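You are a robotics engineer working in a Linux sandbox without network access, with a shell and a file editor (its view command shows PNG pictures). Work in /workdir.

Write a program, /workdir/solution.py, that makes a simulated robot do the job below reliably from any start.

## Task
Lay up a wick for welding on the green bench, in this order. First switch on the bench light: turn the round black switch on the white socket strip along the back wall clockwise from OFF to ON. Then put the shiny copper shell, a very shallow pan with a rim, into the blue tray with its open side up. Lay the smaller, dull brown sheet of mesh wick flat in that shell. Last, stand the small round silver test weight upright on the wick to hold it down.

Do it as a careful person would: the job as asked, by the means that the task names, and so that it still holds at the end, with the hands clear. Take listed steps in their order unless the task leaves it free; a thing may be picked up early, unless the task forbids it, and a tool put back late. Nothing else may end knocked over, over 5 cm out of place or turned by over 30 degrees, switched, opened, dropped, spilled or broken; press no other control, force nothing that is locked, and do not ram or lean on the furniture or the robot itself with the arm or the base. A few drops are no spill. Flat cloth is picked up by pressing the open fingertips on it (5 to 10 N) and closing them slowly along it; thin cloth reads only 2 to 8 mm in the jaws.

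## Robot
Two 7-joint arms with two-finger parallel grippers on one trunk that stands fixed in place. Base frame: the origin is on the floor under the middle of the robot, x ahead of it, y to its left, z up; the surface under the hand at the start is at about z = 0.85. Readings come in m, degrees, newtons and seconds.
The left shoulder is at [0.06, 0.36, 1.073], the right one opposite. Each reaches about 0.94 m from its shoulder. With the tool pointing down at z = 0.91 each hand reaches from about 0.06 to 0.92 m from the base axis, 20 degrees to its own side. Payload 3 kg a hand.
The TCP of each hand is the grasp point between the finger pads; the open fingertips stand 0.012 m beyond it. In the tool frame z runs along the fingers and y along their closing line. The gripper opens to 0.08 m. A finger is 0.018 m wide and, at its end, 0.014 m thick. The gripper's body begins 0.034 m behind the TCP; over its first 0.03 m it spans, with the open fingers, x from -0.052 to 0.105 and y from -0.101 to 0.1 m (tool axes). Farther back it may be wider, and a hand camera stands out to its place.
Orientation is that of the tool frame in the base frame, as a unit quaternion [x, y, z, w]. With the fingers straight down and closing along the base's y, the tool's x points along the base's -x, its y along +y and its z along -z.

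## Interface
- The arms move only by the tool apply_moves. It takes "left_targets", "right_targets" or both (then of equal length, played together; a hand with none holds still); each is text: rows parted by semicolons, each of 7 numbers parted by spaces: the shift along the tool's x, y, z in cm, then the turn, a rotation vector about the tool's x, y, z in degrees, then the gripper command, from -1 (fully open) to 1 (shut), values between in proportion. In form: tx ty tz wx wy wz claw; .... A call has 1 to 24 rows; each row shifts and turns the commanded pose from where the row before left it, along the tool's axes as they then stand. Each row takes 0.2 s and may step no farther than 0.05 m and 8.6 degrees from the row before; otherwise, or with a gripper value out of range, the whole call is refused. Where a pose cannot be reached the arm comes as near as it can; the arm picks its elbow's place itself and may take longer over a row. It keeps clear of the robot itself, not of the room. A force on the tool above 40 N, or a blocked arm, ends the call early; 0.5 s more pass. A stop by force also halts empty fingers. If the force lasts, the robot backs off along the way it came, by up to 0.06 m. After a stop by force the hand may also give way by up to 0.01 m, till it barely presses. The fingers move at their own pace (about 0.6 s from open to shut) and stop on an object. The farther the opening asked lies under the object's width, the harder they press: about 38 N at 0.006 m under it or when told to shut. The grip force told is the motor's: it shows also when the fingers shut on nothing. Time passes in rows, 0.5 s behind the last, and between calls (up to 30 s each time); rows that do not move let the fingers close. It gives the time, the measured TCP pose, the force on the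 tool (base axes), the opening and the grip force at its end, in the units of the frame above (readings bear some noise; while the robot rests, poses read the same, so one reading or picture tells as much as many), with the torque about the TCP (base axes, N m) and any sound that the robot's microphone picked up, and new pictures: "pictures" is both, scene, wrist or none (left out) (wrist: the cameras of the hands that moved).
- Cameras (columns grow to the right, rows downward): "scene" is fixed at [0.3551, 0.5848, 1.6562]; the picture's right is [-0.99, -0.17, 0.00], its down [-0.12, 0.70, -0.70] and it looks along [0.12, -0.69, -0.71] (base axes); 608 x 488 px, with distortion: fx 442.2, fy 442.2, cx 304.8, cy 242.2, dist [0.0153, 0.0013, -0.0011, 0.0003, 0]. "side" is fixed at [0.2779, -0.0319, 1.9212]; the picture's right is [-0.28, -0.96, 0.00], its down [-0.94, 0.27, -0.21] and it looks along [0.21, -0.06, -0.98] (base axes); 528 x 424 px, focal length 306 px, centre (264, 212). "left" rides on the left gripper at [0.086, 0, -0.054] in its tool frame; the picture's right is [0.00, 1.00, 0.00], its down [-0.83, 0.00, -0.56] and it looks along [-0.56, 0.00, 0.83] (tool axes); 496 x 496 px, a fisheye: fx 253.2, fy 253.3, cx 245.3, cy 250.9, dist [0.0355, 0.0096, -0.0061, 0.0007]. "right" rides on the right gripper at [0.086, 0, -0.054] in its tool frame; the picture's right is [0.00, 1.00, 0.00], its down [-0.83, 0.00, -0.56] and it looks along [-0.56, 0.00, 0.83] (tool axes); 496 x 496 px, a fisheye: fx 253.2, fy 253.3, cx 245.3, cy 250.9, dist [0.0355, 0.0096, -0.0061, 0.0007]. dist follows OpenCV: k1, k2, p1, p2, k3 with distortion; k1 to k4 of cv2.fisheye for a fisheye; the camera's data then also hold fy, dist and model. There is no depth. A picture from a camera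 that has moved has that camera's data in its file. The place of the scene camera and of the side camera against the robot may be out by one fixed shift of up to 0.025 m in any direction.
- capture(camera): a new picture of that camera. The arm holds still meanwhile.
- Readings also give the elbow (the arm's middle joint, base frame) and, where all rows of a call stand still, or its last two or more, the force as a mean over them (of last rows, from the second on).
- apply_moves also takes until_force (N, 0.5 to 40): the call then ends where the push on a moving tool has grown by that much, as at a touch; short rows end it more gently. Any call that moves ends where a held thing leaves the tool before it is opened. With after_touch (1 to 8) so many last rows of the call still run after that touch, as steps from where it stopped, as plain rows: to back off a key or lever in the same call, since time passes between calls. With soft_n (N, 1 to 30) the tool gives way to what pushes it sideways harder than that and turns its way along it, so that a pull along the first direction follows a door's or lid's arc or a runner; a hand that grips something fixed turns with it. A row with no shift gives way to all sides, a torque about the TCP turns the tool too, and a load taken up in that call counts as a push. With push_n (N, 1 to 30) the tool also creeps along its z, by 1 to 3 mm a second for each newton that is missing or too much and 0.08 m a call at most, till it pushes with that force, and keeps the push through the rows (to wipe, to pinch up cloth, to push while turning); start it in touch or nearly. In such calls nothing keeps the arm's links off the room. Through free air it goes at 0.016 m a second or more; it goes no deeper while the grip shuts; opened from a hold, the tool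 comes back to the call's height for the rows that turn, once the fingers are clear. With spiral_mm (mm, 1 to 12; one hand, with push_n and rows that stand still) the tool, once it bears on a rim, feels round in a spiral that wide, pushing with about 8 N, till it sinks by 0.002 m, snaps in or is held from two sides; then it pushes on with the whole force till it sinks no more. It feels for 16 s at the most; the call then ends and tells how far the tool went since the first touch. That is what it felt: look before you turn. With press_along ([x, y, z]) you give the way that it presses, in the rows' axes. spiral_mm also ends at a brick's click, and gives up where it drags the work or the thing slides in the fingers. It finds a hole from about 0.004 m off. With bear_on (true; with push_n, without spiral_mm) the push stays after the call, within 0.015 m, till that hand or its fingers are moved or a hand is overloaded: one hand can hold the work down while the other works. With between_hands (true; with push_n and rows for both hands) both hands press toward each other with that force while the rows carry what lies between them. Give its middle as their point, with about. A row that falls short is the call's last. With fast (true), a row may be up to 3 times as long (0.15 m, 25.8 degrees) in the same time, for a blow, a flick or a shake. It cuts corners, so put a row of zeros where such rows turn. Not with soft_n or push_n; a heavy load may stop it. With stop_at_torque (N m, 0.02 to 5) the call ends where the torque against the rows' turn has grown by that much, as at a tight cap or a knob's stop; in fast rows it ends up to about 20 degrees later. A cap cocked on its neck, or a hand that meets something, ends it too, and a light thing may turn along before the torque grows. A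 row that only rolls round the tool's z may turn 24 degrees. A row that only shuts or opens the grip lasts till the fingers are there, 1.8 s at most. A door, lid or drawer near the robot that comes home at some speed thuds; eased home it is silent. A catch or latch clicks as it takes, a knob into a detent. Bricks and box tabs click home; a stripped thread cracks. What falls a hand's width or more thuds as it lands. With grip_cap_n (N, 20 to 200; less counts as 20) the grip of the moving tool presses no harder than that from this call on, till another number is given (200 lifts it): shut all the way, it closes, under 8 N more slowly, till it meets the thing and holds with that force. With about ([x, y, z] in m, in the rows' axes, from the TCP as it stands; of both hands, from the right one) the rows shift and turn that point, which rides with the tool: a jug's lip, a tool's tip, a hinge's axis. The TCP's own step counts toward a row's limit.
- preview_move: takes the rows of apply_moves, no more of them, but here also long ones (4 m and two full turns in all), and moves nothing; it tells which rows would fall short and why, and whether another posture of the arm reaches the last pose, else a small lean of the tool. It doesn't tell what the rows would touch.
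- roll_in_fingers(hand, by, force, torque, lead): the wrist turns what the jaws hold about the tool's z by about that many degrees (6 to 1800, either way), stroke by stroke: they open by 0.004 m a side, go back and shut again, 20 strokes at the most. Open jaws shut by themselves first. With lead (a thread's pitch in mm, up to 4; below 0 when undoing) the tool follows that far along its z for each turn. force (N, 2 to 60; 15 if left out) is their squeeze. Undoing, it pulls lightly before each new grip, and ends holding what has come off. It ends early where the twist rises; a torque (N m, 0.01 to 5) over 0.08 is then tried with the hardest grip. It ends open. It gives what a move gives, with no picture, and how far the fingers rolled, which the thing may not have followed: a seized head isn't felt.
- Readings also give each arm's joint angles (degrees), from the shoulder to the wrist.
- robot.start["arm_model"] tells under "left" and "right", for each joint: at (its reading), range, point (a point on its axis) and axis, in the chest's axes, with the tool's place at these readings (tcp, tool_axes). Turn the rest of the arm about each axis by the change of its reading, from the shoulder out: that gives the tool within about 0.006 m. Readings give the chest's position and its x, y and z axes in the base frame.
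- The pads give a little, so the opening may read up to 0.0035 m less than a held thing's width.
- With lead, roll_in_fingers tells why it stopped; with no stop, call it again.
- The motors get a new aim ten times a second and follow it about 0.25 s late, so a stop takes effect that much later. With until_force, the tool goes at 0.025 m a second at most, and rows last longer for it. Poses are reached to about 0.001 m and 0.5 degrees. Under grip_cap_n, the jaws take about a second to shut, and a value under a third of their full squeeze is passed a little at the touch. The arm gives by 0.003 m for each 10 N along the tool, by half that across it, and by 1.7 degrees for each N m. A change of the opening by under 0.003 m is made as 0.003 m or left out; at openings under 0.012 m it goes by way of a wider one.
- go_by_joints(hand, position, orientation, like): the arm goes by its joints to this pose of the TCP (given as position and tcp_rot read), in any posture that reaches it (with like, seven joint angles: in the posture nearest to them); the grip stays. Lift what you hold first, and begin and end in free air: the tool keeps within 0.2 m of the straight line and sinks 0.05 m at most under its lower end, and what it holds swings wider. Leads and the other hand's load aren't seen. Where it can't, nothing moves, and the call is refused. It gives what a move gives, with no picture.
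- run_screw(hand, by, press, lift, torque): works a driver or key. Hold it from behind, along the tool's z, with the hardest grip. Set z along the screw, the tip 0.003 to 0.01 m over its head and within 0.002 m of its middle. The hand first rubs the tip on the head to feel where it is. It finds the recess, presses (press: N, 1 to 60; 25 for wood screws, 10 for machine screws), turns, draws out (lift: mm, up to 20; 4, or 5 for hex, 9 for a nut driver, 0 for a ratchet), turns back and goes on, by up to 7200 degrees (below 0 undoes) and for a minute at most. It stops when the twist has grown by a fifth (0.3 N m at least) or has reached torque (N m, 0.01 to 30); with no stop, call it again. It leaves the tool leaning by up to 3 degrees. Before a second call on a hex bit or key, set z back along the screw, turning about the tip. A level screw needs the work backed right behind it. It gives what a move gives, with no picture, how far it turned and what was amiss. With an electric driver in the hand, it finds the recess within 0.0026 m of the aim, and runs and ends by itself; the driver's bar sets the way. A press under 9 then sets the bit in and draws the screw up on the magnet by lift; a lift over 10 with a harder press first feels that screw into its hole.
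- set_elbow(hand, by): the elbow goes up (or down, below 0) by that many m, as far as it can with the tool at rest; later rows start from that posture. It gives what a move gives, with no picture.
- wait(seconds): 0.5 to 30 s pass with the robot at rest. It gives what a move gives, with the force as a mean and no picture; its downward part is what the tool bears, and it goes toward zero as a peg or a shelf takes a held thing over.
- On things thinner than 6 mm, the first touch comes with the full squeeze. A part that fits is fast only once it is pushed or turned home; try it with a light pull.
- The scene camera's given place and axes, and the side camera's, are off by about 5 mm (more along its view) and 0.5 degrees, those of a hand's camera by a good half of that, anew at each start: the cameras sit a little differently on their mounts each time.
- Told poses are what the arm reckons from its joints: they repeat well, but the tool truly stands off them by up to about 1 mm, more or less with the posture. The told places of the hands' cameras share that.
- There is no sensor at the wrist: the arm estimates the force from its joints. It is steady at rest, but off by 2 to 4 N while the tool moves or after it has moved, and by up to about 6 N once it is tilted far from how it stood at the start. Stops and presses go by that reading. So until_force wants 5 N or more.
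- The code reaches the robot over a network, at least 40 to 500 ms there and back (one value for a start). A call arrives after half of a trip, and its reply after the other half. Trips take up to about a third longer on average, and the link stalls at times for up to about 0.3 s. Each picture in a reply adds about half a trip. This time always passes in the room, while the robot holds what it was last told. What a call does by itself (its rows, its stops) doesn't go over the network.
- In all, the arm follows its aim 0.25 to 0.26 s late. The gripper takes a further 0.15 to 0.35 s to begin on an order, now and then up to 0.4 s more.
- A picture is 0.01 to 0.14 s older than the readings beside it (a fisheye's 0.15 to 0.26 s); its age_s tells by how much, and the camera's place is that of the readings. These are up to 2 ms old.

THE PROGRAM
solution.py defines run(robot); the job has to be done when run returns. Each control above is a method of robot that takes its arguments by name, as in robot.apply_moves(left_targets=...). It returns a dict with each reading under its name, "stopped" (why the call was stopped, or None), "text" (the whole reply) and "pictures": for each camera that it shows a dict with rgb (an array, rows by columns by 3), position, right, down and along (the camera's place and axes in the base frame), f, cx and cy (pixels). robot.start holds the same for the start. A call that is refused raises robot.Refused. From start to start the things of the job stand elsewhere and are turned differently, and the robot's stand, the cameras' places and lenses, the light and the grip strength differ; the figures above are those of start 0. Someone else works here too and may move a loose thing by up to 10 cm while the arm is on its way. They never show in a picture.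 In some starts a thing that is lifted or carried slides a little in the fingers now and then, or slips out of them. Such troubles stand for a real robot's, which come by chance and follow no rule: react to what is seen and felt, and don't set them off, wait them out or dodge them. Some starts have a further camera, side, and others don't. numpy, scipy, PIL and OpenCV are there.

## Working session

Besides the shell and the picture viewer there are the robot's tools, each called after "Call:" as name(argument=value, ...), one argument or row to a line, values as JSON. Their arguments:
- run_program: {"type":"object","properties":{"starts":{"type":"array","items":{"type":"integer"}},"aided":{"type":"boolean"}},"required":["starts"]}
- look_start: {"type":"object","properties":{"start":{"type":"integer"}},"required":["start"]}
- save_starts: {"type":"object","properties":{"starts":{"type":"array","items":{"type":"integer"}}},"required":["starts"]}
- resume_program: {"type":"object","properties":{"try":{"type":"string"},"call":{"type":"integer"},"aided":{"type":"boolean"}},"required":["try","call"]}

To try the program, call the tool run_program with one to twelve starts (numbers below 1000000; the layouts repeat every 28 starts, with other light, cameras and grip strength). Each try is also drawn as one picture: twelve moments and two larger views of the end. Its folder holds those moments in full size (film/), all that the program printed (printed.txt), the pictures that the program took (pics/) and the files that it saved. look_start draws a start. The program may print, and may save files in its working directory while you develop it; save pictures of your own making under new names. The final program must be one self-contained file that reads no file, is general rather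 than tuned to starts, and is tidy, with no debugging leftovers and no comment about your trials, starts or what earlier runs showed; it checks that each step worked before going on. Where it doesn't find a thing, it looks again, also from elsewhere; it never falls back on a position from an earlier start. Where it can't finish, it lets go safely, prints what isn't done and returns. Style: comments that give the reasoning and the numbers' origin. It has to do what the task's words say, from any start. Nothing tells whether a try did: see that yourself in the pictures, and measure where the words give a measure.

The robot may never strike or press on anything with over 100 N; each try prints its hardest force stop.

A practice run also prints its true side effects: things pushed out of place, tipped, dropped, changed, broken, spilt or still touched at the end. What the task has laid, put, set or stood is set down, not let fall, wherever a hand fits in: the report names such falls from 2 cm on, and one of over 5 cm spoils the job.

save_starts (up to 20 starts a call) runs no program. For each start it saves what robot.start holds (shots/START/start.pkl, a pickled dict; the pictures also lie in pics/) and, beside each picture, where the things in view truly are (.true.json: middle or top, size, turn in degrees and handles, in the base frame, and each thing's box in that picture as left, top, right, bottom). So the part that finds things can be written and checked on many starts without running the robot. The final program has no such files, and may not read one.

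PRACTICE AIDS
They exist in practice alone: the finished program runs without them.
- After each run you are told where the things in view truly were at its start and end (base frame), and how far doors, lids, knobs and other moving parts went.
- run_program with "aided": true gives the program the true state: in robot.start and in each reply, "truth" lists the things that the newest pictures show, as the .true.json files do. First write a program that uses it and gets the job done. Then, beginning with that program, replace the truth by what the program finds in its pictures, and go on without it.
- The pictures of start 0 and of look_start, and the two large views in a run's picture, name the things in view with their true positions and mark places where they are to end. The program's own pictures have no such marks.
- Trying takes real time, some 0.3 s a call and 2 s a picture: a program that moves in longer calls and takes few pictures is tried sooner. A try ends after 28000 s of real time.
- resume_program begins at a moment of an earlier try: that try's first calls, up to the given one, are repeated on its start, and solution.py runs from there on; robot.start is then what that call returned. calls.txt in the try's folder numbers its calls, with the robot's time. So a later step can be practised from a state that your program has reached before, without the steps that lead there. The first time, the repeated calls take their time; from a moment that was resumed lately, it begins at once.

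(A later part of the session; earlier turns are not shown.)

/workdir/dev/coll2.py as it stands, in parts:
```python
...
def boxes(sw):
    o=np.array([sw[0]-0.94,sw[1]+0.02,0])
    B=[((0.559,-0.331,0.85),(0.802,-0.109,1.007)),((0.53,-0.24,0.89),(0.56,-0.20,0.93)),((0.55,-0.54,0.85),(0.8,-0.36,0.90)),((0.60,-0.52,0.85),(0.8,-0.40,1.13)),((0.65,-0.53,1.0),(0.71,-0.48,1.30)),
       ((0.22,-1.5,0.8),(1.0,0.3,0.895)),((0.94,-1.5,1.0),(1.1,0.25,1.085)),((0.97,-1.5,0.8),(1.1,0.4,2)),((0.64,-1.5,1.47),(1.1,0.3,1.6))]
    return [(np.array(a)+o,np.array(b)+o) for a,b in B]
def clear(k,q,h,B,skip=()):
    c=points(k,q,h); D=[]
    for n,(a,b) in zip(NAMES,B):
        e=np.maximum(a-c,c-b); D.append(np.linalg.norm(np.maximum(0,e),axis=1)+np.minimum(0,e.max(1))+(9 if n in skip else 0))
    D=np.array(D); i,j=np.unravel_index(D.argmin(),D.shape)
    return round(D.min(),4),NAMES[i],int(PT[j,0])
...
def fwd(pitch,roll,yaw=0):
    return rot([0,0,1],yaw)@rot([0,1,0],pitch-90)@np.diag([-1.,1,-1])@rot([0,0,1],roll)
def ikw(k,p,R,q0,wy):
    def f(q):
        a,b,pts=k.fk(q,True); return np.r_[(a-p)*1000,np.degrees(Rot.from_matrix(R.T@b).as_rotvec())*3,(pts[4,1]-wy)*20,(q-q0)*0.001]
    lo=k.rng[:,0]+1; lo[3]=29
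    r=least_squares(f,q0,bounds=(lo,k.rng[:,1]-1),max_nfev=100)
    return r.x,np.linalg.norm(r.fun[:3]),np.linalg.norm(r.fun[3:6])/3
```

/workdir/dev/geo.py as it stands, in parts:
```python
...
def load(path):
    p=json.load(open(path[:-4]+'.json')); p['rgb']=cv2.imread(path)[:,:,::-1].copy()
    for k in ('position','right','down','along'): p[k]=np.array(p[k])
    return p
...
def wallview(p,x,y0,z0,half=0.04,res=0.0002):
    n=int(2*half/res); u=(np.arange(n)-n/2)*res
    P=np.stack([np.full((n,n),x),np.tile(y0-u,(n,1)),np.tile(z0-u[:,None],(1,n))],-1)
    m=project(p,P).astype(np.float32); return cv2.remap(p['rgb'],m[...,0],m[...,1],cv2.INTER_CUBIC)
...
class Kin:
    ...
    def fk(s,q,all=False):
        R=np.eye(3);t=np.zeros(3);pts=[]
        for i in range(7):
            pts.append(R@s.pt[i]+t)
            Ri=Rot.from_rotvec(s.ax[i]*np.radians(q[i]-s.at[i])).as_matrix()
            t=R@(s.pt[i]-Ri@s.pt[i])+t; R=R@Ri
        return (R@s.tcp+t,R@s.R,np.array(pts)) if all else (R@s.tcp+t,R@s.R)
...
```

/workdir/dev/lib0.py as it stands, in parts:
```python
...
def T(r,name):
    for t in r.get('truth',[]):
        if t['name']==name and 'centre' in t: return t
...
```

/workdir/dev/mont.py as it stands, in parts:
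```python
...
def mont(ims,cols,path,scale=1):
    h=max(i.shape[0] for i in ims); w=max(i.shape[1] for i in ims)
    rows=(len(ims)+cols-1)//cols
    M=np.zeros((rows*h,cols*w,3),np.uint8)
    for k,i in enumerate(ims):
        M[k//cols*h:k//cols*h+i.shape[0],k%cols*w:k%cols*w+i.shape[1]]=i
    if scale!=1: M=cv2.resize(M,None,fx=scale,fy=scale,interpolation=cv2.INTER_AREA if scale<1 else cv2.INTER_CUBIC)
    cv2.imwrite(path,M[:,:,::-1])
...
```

View /workdir/dev/m.png

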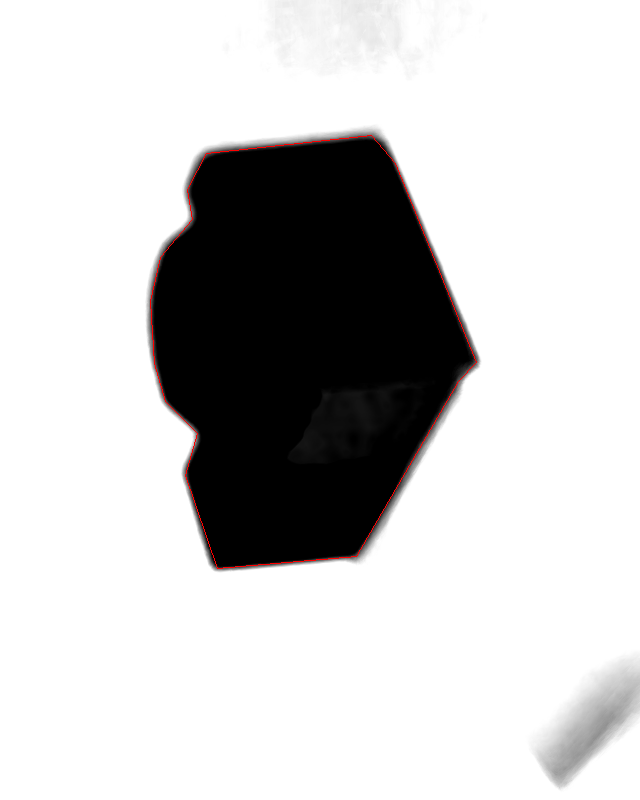

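```bash
cd /workdir && cat > dev/t10.py <<'E'
import sys; sys.path.insert(0,'dev')
from coll2 import *
d=pickle.load(open('shots/0/start.pkl','rb'))
print(d['arm_model']['right']['range'],d['arm_model']['left']['range'])
for sw in [(0.94,-0.07,1.05),(0.94,-0.02,1.05),(0.94,0.03,1.05),(0.99,-0.07,1.05)]:
    sw=np.array(sw);B=boxes(sw); print(sw)
    for h,flip,seed,wys in [('right',0,[45,70,-55,50,30,10,20],[-0.01]),('left',180,[45,80,-70,50,-30,0,90],[0.3]),('left',0,[-45,70,55,50,-30,10,-20],[0.3])]:
        k=Kin(d,h); res=[]
        for pitch in (0,10,20):
          for yaw in (-15,-6,0,8):
            for wy in wys:
                q=np.array(seed,float); cs=[];es=[]
                for roll in (-47,0,49):
                    R=fwd(pitch,roll+flip,yaw); tcp=sw+[-0.028+0.007,0,0]-0.012*R[:,2]
                    q,e,er=ikw(k,tcp,R,q,sw[1]+wy); cs.append(clear(k,q,h,B,('strip',))); es.append(e+er)
                    if roll==0: q0=q
                if max(es)<2.5: res.append((min(cs)[0],pitch,yaw,round(max(es),1),min(cs)[1:],q0.round().astype(int).tolist()))
        for r in sorted(res,reverse=True)[:3]+sorted(res,key=lambda r:(r[1]**2+r[2]**2))[:2]: print('   ',h,flip,r)
E
time python3 dev/t10.py
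```

```text
[[-164.0, 164.0], [-99.0, 99.0], [-164.0, 164.0], [6.0, 174.0], [-164.0, 164.0], [-33.0, 179.0], [-209.0, 119.0]] [[-164.0, 164.0], [-99.0, 99.0], [-164.0, 164.0], [6.0, 174.0], [-164.0, 164.0], [-33.0, 179.0], [-209.0, 119.0]]
[ 0.94 -0.07  1.05]
    right 0 (np.float64(0.0331), 20, -15, np.float64(0.0), ('box', 7), [56, 78, -71, 63, 20, 16, 53])
    right 0 (np.float64(0.0219), 20, -6, np.float64(0.0), ('box', 7), [56, 79, -70, 63, 49, 8, 23])
    right 0 (np.float64(0.0178), 20, 0, np.float64(0.0), ('box', 6), [53, 73, -58, 63, 52, 1, 7])
    right 0 (np.float64(-0.0115), 0, 0, np.float64(0.0), ('bench', 5), [52, 98, -86, 54, 74, -8, 20])
    right 0 (np.float64(-0.0296), 0, -6, np.float64(0.0), ('box', 5), [57, 90, -92, 67, -27, -4, 118])
[ 0.94 -0.02  1.05]
    right 0 (np.float64(0.0331), 20, -15, np.float64(0.0), ('box', 7), [54, 86, -83, 49, 33, 27, 53])
    right 0 (np.float64(0.0219), 20, -6, np.float64(0.0), ('box', 7), [55, 98, -101, 51, 79, 26, 26])
    right 0 (np.float64(0.0162), 10, -15, np.float64(0.0), ('bench', 5), [55, 98, -100, 51, 45, 24, 59])
    right 0 (np.float64(-0.027), 0, 0, np.float64(0.0), ('box', 6), [54, 98, -93, 57, 36, -4, 62])
    right 0 (np.float64(-0.0265), 0, -6, np.float64(2.4), ('box', 5), [55, 84, -83, 57, -37, 5, 118])
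    left 180 (np.float64(0.0331), 20, -15, np.float64(0.1), ('box', 7), [11, 68, 26, 40, -90, 13, -111])
    left 180 (np.float64(0.0289), 10, -15, np.float64(0.1), ('box', 7), [37, 76, -55, 41, -36, -10, -93])
    left 180 (np.float64(0.0247), 20, 0, np.float64(0.1), ('box', 7), [18, 65, 16, 41, -90, 28, -97])
    left 180 (np.float64(0.0052), 0, 0, np.float64(0.1), ('box', 7), [52, 94, -93, 51, 5, 2, -90])
    left 180 (np.float64(0.0138), 0, -6, np.float64(0.1), ('box', 7), [50, 94, -93, 50, 5, -6, -90])
    left 0 (np.float64(0.0332), 20, -15, np.float64(0.1), ('box', 7), [11, 68, 26, 40, -90, 13, 69])
    left 0 (np.float64(0.0276), 10, -15, np.float64(0.1), ('box', 7), [37, 76, -55, 41, -36, -10, 87])
    left 0 (np.float64(0.0237), 20, 0, np.float64(0.1), ('box', 7), [19, 65, 15, 41, -89, 28, 83])
    left 0 (np.float64(-0.0067), 0, 0, np.float64(1.8), ('bench', 5), [52, 94, -93, 51, 5, 2, 90])
    left 0 (np.float64(-0.0103), 0, -6, np.float64(0.1), ('bench', 5), [50, 94, -93, 50, 5, -6, 90])
[0.94 0.03 1.05]
    right 0 (np.float64(0.0162), 20, 0, np.float64(0.0), ('box', 6), [48, 98, -108, 37, 81, 27, 30])
    right 0 (np.float64(0.0052), 20, -6, np.float64(0.0), ('box', 5), [44, 98, -116, 30, 76, 34, 44])
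    right 0 (np.float64(0.0038), 10, -6, np.float64(0.0), ('box', 5), [49, 98, -104, 38, 51, 21, 56])
    right 0 (np.float64(-0.051), 0, 8, np.float64(0.1), ('box', 5), [47, 90, -93, 43, -26, -5, 118])
    right 0 (np.float64(-0.0008), 10, 0, np.float64(0.0), ('box', 5), [49, 98, -100, 40, 59, 14, 44])
    left 180 (np.float64(0.0331), 20, -15, np.float64(0.1), ('box', 7), [10, 60, 13, 50, -90, 5, -100])
    left 180 (np.float64(0.0289), 10, -15, np.float64(0.1), ('box', 7), [43, 76, -66, 54, -27, -21, -93])
    left 180 (np.float64(0.0247), 20, 0, np.float64(0.1), ('box', 7), [29, 57, -19, 54, -69, 13, -90])
    left 180 (np.float64(0.0052), 0, 0, np.float64(0.1), ('box', 7), [55, 94, -92, 63, 4, -8, -90])
    left 180 (np.float64(0.0138), 0, -6, np.float64(0.1), ('box', 7), [52, 94, -92, 61, 4, -15, -90])
    left 0 (np.float64(0.0332), 20, -15, np.float64(0.1), ('box', 7), [10, 60, 12, 50, -89, 5, 80])
    left 0 (np.float64(0.0276), 10, -15, np.float64(0.1), ('box', 7), [43, 76, -66, 54, -27, -21, 87])
    left 0 (np.float64(0.0237), 20, 0, np.float64(0.1), ('box', 7), [30, 57, -19, 55, -68, 12, 90])
    left 0 (np.float64(-0.0103), 0, 0, np.float64(0.1), ('bench', 5), [55, 94, -92, 63, 4, -8, 90])
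    left 0 (np.float64(-0.0101), 0, -6, np.float64(0.1), ('bench', 5), [52, 94, -92, 61, 4, -15, 90])
[ 0.99 -0.07  1.05]
    right 0 (np.float64(0.0208), 20, -6, np.float64(2.2), ('box', 7), [32, 80, -51, 29, 1, 19, 54])
    right 0 (np.float64(0.0165), 20, 0, np.float64(0.2), ('box', 6), [32, 81, -53, 29, 17, 14, 38])
    right 0 (np.float64(0.0048), 10, -6, np.float64(0.1), ('box', 5), [35, 89, -79, 29, 17, 13, 65])
    right 0 (np.float64(-0.004), 10, 0, np.float64(0.2), ('box', 6), [33, 88, -73, 29, 21, 6, 55])
    right 0 (np.float64(0.0048), 10, -6, np.float64(0.1), ('box', 5), [35, 89, -79, 29, 17, 13, 65])
real	0m25.287s
user	0m24.974s
sys	0m0.115s
```

```bash
cd /workdir && ls runs/007_start7/pics runs/006_start7/pics runs/005_start2/pics | grep -v json | tr '\n' ' '; cat > dev/t11.py <<'E'
import sys,glob; sys.path.insert(0,'dev')
from geo import *; from mont import mont
ims=[]
fs=sorted(glob.glob('runs/007_start7/pics/*_right.png'))
for f in fs[:4]+fs[-2:]:
    p=load(f); ims.append(wallview(p,0.975,-0.07,1.05,0.05,0.0002)); print(f,p['position'])
mont(ims,3,'dev/m.png',1)
E
python3 dev/t11.py; cut -c1-200 runs/007_start7/printed.txt
```

```text
runs/005_start2/pics: 034_right.png 035_right.png 039_right.png 042_right.png 046_left.png 048_left.png 049_left.png 050_left.png 050_scene.png  runs/006_start7/pics: 000_left.png 000_right.png 000_scene.png 000_side.png 002_right.png 002_scene.png 003_right.png 003_scene.png 005_right.png 005_scene.png 007_right.png 007_scene.png 008_right.png 008_scene.png 009_right.png 010_right.png 011_right.png 013_right.png 014_right.png 015_right.png 018_right.png 018_scene.png 019_right.png 019_scene.png  runs/007_start7/pics: 000_left.png 000_right.png 000_scene.png 000_side.png 005_right.png 007_right.png 009_right.png 009_scene.png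 010_right.png 010_scene.png 011_right.png 012_right.png 013_right.png 015_right.png 016_right.png 018_right.png 020_right.png 020_scene.png 022_right.png runs/007_start7/pics/000_right.png [ 0.451  -0.276   1.2529]
runs/007_start7/pics/005_right.png [ 0.7266 -0.045   1.1059]
runs/007_start7/pics/007_right.png [ 0.8111 -0.0538  1.0347]
runs/007_start7/pics/009_right.png [ 0.8771 -0.1241  1.0171]
runs/007_start7/pics/020_right.png [0.8747 0.0037 1.025 ]
runs/007_start7/pics/022_right.png [ 0.8105 -0.0541  1.0348]
2.0 left go p [0.4497 0.3299 1.2003] F [-0.5 -0.1  0.5] w 0.08 gf 0.0 q [7.4, -30.5, -2.4, 129.7, -1.2, 80.7, 5.6] stop None err [-0.3 -0.1  0.3]
3.8 right grip p [ 0.5365 -0.2753  1.1993] F [ 1.5  0.4 -1.1] w 0.0239 gf 0.1 q [5.2, -14.1, 4.3, 115.2, 1.1, 78.8, 9.1] stop None 
like [ 77.  53. -70.  94.  18.   3.  35.] 2.7958273189707248e-05
7.1 right jgo p [ 0.8065 -0.053   1.169 ] F [ 2.2 -1.2  0.4] w 0.0239 gf 0.0 q [76.7, 53.1, -70.7, 93.5, 17.2, 3.3, 35.6] stop None [0.2417 0.1054 0.1725]
      clear (np.float64(0.1219), 'box', 7) []
like [ 59.  69. -66.  70.  34.   6.  28.] 1.0600097545529271e-05
9.2 right jgo p [ 0.8901 -0.0623  1.0974] F [-0.5  0.7  3.3] w 0.0239 gf 0.0 q [59.2, 68.6, -64.8, 70.9, 31.2, 6.0, 30.2] stop None [-0.2673 -0.3544 -0.6457]
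      clear (np.float64(0.0684), 'box', 6) []
like [ 47.  91. -89.  44.  65.  21. -21.] 0.009009146363501695
11.8 right jgo p [ 0.9394 -0.0672  1.0596] F [ 0.1 -2.5  1.6] w 0.0239 gf 0.1 q [47.0, 89.3, -85.4, 44.3, 60.7, 19.5, -20.0] stop None [ 0.4363 -0.1467 -0.6606]
      clear (np.float64(0.0266), 'box', 7) []
14.4 right go p [ 0.9538 -0.0689  1.055 ] F [ 1.  -0.8  2.2] w 0.0239 gf 0.0 q [33.9, 89.7, -85.6, 24.1, 46.1, 24.2, -3.9] stop None err [-1.9855 -0.0787  0.8958]
      clear (np.float64(0.0207), 'box', 7) ["right joints allow a turn about the tool's z of: [120.0, -220.0]"]
[0.3234 0.131  0.3214]
16.4 right grip p [ 0.9539 -0.0679  1.0537] F [2.  2.3 1.8] w 0.0096 gf 19.4 q [34.2, 89.4, -84.4, 24.5, 45.0, 23.9, -4.1] stop None 
     {'name': 'wick bench light switch', 'centre': [0.979, -0.07, 1.05], 'handles': [[0.971, -0.07, 1.05]], 'moves': 'turns', 'axis': [1.0, 0.0, 0.0], 'pivot': [0.99, -0.07, 1.05], 'now': 0.0, 'shut_o
18.2 right turn p [ 0.9533 -0.068   1.0535] F [-1.2  1.2  1.4] w 0.0092 gf 18.1 q [36.7, 89.2, -83.7, 28.7, 46.5, 22.5, 9.7] stop None [0.0, 0.48, 0.09]
      clear (np.float64(0.0329), 'box', 7) ["right joints allow a turn about the tool's z of: [110.0, -230.0]"]
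16.1
20.5 right turn p [ 0.9532 -0.0679  1.0535] F [-4.6  2.1  4. ] w 0.0088 gf 20.6 q [36.6, 89.2, -83.5, 28.5, 46.7, 22.6, 25.3] stop None [-0.04, 0.84, -0.02]
      clear (np.float64(0.0327), 'box', 6) ["right joints allow a turn about the tool's z of: [90.0, -240.0]"]
31.3
22.6 right turn p [ 0.9534 -0.0678  1.0536] F [-3.2  0.6  4.5] w 0.0094 gf 19.9 q [36.1, 89.2, -83.6, 27.6, 46.5, 22.8, 41.7] stop None [-0.1, 0.89, 0.47]
      clear (np.float64(0.0338), 'box', 6) ["right joints allow a turn about the tool's z of: [80.0, -270.0]", 'heard: click']
46.3
24.5 right turn p [ 0.9533 -0.0678  1.0536] F [7.4 4.3 3.6] w 0.0096 gf 21.1 q [37.1, 89.2, -83.6, 29.4, 48.2, 22.1, 56.0] stop None [0.06, 0.72, 0.54]
      clear (np.float64(0.0225), 'box', 7) ["right joints allow a turn about the tool's z of: [60.0, -280.0]"]
62.4
28.2 right turn p [ 0.9534 -0.0678  1.0535] F [3.5 0.7 2.1] w 0.0097 gf 21.2 q [36.8, 89.6, -84.8, 28.9, 48.8, 22.4, 72.6] stop None [0.08, 0.44, 0.46]
      clear (np.float64(0.0252), 'box', 7) ["right joints allow a turn about the tool's z of: [40.0, -300.0]"]
79.8
30.4 right turn p [ 0.9537 -0.0674  1.0542] F [7.3 6.6 4.2] w 0.0101 gf 19.6 q [36.7, 88.2, -80.6, 29.2, 43.8, 21.6, 88.9] stop None [-0.14, 0.72, 0.15]
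      clear (np.float64(0.0229), 'box', 7) ["right joints allow a turn about the tool's z of: [30.0, -320.0]"]
90.0
32.3 right grip p [ 0.9537 -0.0674  1.0543] F [-0.6  0.   4.5] w 0.0242 gf 0.1 q [36.0, 88.3, -80.7, 27.9, 43.2, 22.0, 89.5] stop None 
34.1 right go p [ 0.9371 -0.0679  1.0599] F [-0.8 -1.9  3.6] w 0.0242 gf 0.1 q [47.9, 85.0, -76.8, 47.6, 49.5, 15.5, 78.9] stop None err [ 0.2218 -2.268  -0.5564]
      clear (np.float64(0.024), 'box', 7) ["right joints allow a turn about the tool's z of: [40.0, -340.0]"]
90.0
like [ 59.  69. -66.  70.  34.   6.  28.] 1.0600097545529271e-05
36.6 right jgo p [ 0.8902 -0.062   1.098 ] F [ 0.5 -2.1  1.4] w 0.0242 gf 0.2 q [59.2, 68.6, -64.9, 70.9, 31.2, 5.9, 30.3] stop None [-0.1673 -0.0544 -0.0457]
      clear (np.float64(0.0688), 'box', 6) []
```

View /workdir/dev/m.png

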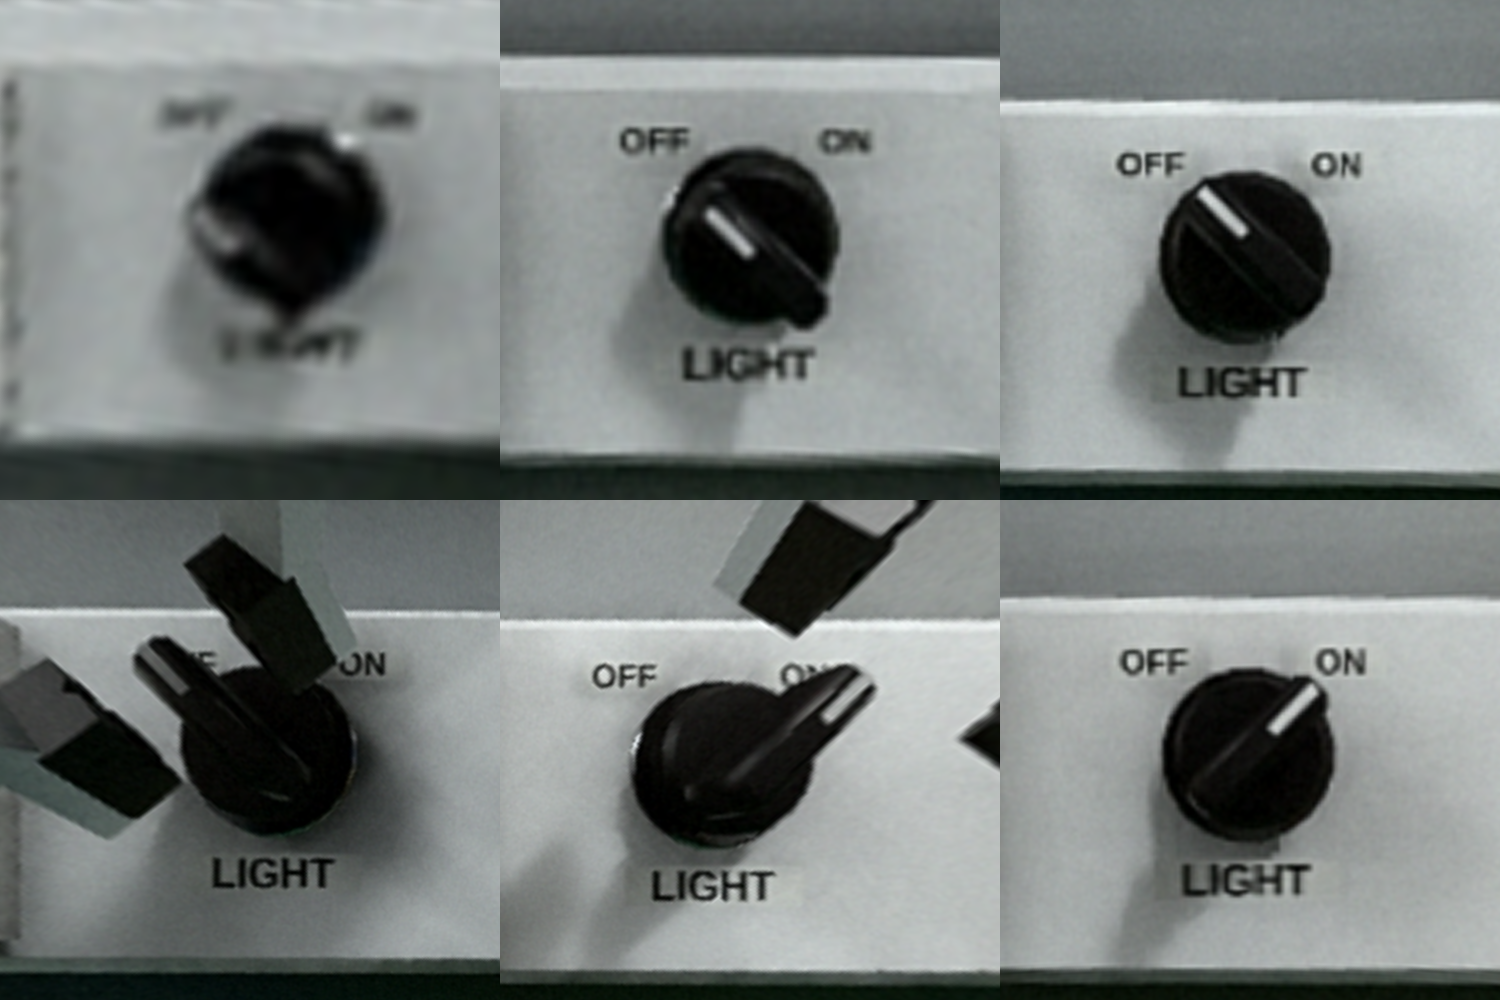

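```bash
cd /workdir && cat > dev/t12.py <<'E'
import sys; sys.path.insert(0,'dev')
from coll2 import *
d=pickle.load(open('shots/0/start.pkl','rb'))
def near(k,p,R,like):
    like=np.array(like,float)
    def f(q):
        a,b=k.fk(q); return np.r_[(a-p)*1000,np.degrees(Rot.from_matrix(R.T@b).as_rotvec())*3,(q-like)*0.02]
    lo=k.rng[:,0]+1; lo[3]=26
    r=least_squares(f,np.clip(like,lo+1,k.rng[:,1]-2),bounds=(lo,k.rng[:,1]-1),max_nfev=100); return r.x,np.linalg.norm(r.fun[:6])
for sw,h,pitch,yaw,flip,like in [((0.94,-0.07,1.05),'right',20,-6,0,[50,82,-75,50,50,15,25]),((0.99,-0.07,1.05),'right',20,-6,0,[50,82,-75,50,50,15,25]),
      ((0.94,-0.02,1.05),'left',12,-10,180,[38,72,-52,48,-35,-10,-93]),((0.94,0.03,1.05),'left',12,-10,180,[38,72,-52,48,-35,-10,-93]),((0.99,0.03,1.05),'left',12,-10,180,[38,72,-52,48,-35,-10,-93])]:
    sw=np.array(sw);B=boxes(sw); print(sw,h); k=Kin(d,h); sg=1 if h=='right' else -1
    for cam in ([-0.26,0.0,0.07],[-0.18,0.05,0.02],[-0.17,0,0]):
        R=fwd(25,0,-6); p=sw+cam-R@[0.086,0,-0.054]; L=list(like); L[6]+=flip
        q,e=near(k,p,R,L); print('  look',(p-sw).round(3),q.round(),round(e,1),clear(k,q,h,B))
    for back,up,roll in [(0.07,0.03,0),(0.07,0.03,-47),(0.02,0,-47),(0,0,-47),(0,0,0),(0,0,49),(0.02,0,49),(0.07,0.03,49)]:
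        R=fwd(pitch,roll+flip,yaw); p=sw+[-0.028+0.007,0,up]-(0.012+back)*R[:,2]; L=list(like); L[6]+=sg*roll
        q,e=near(k,p,R,L); print('  ',back,roll,q.round(),round(e,1),clear(k,q,h,B,('strip',)))
E
time python3 dev/t12.py | sed 's/np.float64//g'
```

```text
[ 0.94 -0.07  1.05] right
  look [-0.175 -0.009  0.125] [ 87.  56. -79. 100.  54.  10.   3.] 0.0 ((0.112), 'box', 7)
  look [-0.095  0.041  0.075] [ 71.  70. -75.  77.  52.  17.  16.] 0.0 ((0.1124), 'box', 7)
  look [-0.085 -0.009  0.055] [ 68.  66. -69.  81.  54.  10.   8.] 0.0 ((0.0722), 'box', 7)
   0.07 0 [ 71.  68. -71.  83.  54.   5.  12.] 0.0 ((0.0687), 'box', 6)
   0.07 -47 [ 71.  68. -71.  83.  54.   5. -35.] 0.0 ((0.0513), 'box', 7)
   0.02 -47 [ 61.  77. -70.  69.  54.   7. -29.] 0.0 ((0.0276), 'box', 7)
   0 -47 [ 57.  81. -72.  63.  53.   9. -26.] 0.0 ((0.0215), 'box', 6)
   0 0 [ 57.  81. -72.  63.  53.   9.  21.] 0.0 ((0.0215), 'box', 6)
   0 49 [ 57.  81. -72.  63.  53.   9.  70.] 0.0 ((0.0215), 'box', 6)
   0.02 49 [ 61.  77. -70.  69.  54.   7.  67.] 0.0 ((0.0264), 'box', 7)
   0.07 49 [ 71.  68. -71.  83.  54.   5.  61.] 0.0 ((0.0554), 'box', 7)
[ 0.99 -0.07  1.05] right
  look [-0.175 -0.009  0.125] [ 77.  59. -76.  89.  53.  14.   6.] 0.0 ((0.112), 'box', 7)
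  look [-0.095  0.041  0.075] [ 59.  75. -76.  58.  49.  23.  23.] 0.0 ((0.1124), 'box', 7)
  look [-0.085 -0.009  0.055] [ 57.  73. -71.  64.  52.  17.  15.] 0.0 ((0.0722), 'box', 7)
   0.07 0 [ 61.  75. -73.  67.  53.  12.  18.] 0.0 ((0.0706), 'box', 6)
   0.07 -47 [ 61.  75. -73.  67.  53.  12. -29.] 0.0 ((0.0513), 'box', 7)
   0.02 -47 [ 47.  85. -77.  46.  49.  16. -16.] 0.0 ((0.0275), 'box', 7)
   0 -47 [ 32.  82. -56.  27.   7.  20.   5.] 2.1 ((0.0208), 'box', 7)
   0 0 [ 32.  82. -56.  27.   7.  20.  52.] 2.1 ((0.0297), 'box', 5)
   0 49 [ 32.  82. -56.  27.   7.  20. 101.] 2.1 ((0.0229), 'box', 7)
   0.02 49 [ 47.  85. -77.  46.  49.  16.  80.] 0.0 ((0.0264), 'box', 7)
   0.07 49 [ 61.  75. -73.  67.  53.  12.  67.] 0.0 ((0.0554), 'box', 7)
[ 0.94 -0.02  1.05] left
  look [-0.175 -0.009  0.125] [ 63.  31. -44.  91. -45.   7.  71.] 0.0 ((0.1118), 'box', 7)
  look [-0.095  0.041  0.075] [ 44.  41. -33.  79. -41.   3.  65.] 0.0 ((0.1123), 'box', 7)
  look [-0.085 -0.009  0.055] [ 44.  49. -31.  69. -36.   7.  64.] 0.0 ((0.0721), 'box', 7)
   0.07 0 [  47.   49.  -39.   64. -116.    2.  -35.] 0.1 ((0.0707), 'box', 7)
   0.07 -47 [  47.   49.  -39.   64. -116.    2.   12.] 0.1 ((0.0967), 'box', 7)
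   0.02 -47 [ 49.  72. -63.  58. -34. -11. -42.] 0.0 ((0.0702), 'bench', 5)
   0 -47 [ 40.  73. -52.  46. -36.  -4. -48.] 0.0 ((0.0566), 'bench', 5)
   0 0 [ 40.  73. -52.  46. -36.  -4. -95.] 0.0 ((0.037), 'box', 7)
   0 49 [  40.   73.  -52.   46.  -36.   -4. -144.] 0.0 ((0.0232), 'box', 7)
   0.02 49 [  49.   72.  -63.   58.  -34.  -11. -138.] 0.0 ((0.0228), 'box', 7)
   0.07 49 [  47.   49.  -39.   64. -116.    2.  -84.] 0.1 ((0.0475), 'box', 7)
[0.94 0.03 1.05] left
  look [-0.175 -0.009  0.125] [ 63.  28. -48.  97. -50.   3.  73.] 0.0 ((0.1118), 'box', 7)
  look [-0.095  0.041  0.075] [ 42.  38. -34.  85. -46.  -2.  67.] 0.0 ((0.1123), 'box', 7)
  look [-0.085 -0.009  0.055] [ 43.  45. -32.  77. -41.   2.  66.] 0.0 ((0.0721), 'box', 7)
   0.07 0 [  32.   39.  -17.   72. -135.    9.  -32.] 0.1 ((0.0707), 'box', 7)
   0.07 -47 [  32.   39.  -17.   72. -135.    9.   15.] 0.1 ((0.0967), 'box', 7)
   0.02 -47 [ 51.  72. -68.  67. -28. -19. -45.] 0.0 ((0.0658), 'bench', 5)
   0 -47 [ 45.  72. -62.  57. -32. -14. -44.] 0.0 ((0.0633), 'bench', 5)
   0 0 [ 45.  72. -62.  57. -32. -14. -91.] 0.0 ((0.037), 'box', 7)
   0 49 [  45.   72.  -62.   57.  -32.  -14. -140.] 0.0 ((0.0232), 'box', 7)
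   0.02 49 [  51.   72.  -68.   67.  -28.  -19. -141.] 0.0 ((0.0228), 'box', 7)
   0.07 49 [  32.   39.  -17.   72. -135.    9.  -81.] 0.1 ((0.0475), 'box', 7)
[0.99 0.03 1.05] left
  look [-0.175 -0.009  0.125] [ 48.  33. -34.  86. -41.   5.  63.] 0.0 ((0.1118), 'box', 7)
  look [-0.095  0.041  0.075] [ 30.  45. -20.  70. -37.   4.  53.] 0.0 ((0.1123), 'box', 7)
  look [-0.085 -0.009  0.055] [ 32.  54. -21.  58. -31.   9.  52.] 0.0 ((0.0721), 'box', 7)
   0.07 0 [ 49.  65. -63.  67. -36. -17. -92.] 0.0 ((0.0706), 'box', 7)
   0.07 -47 [ 49.  65. -63.  67. -36. -17. -45.] 0.0 ((0.0967), 'box', 7)
   0.02 -47 [ 29.  75. -38.  35. -32.  -3. -64.] 0.0 ((0.0385), 'bench', 5)
   0 -47 [ 28.  82. -43.  27.  -0.   1. -89.] 14.3 ((0.0233), 'bench', 5)
   0 0 [  28.   82.  -43.   27.   -0.    1. -136.] 14.3 ((0.0233), 'bench', 5)
   0 49 [  28.   82.  -43.   27.   -0.    1. -185.] 14.3 ((0.0223), 'box', 7)
   0.02 49 [  29.   75.  -38.   35.  -32.   -3. -160.] 0.0 ((0.0228), 'box', 7)
   0.07 49 [  49.   65.  -63.   67.  -36.  -17. -141.] 0.0 ((0.0475), 'box', 7)
real	0m3.045s
user	0m3.055s
sys	0m0.087s
```

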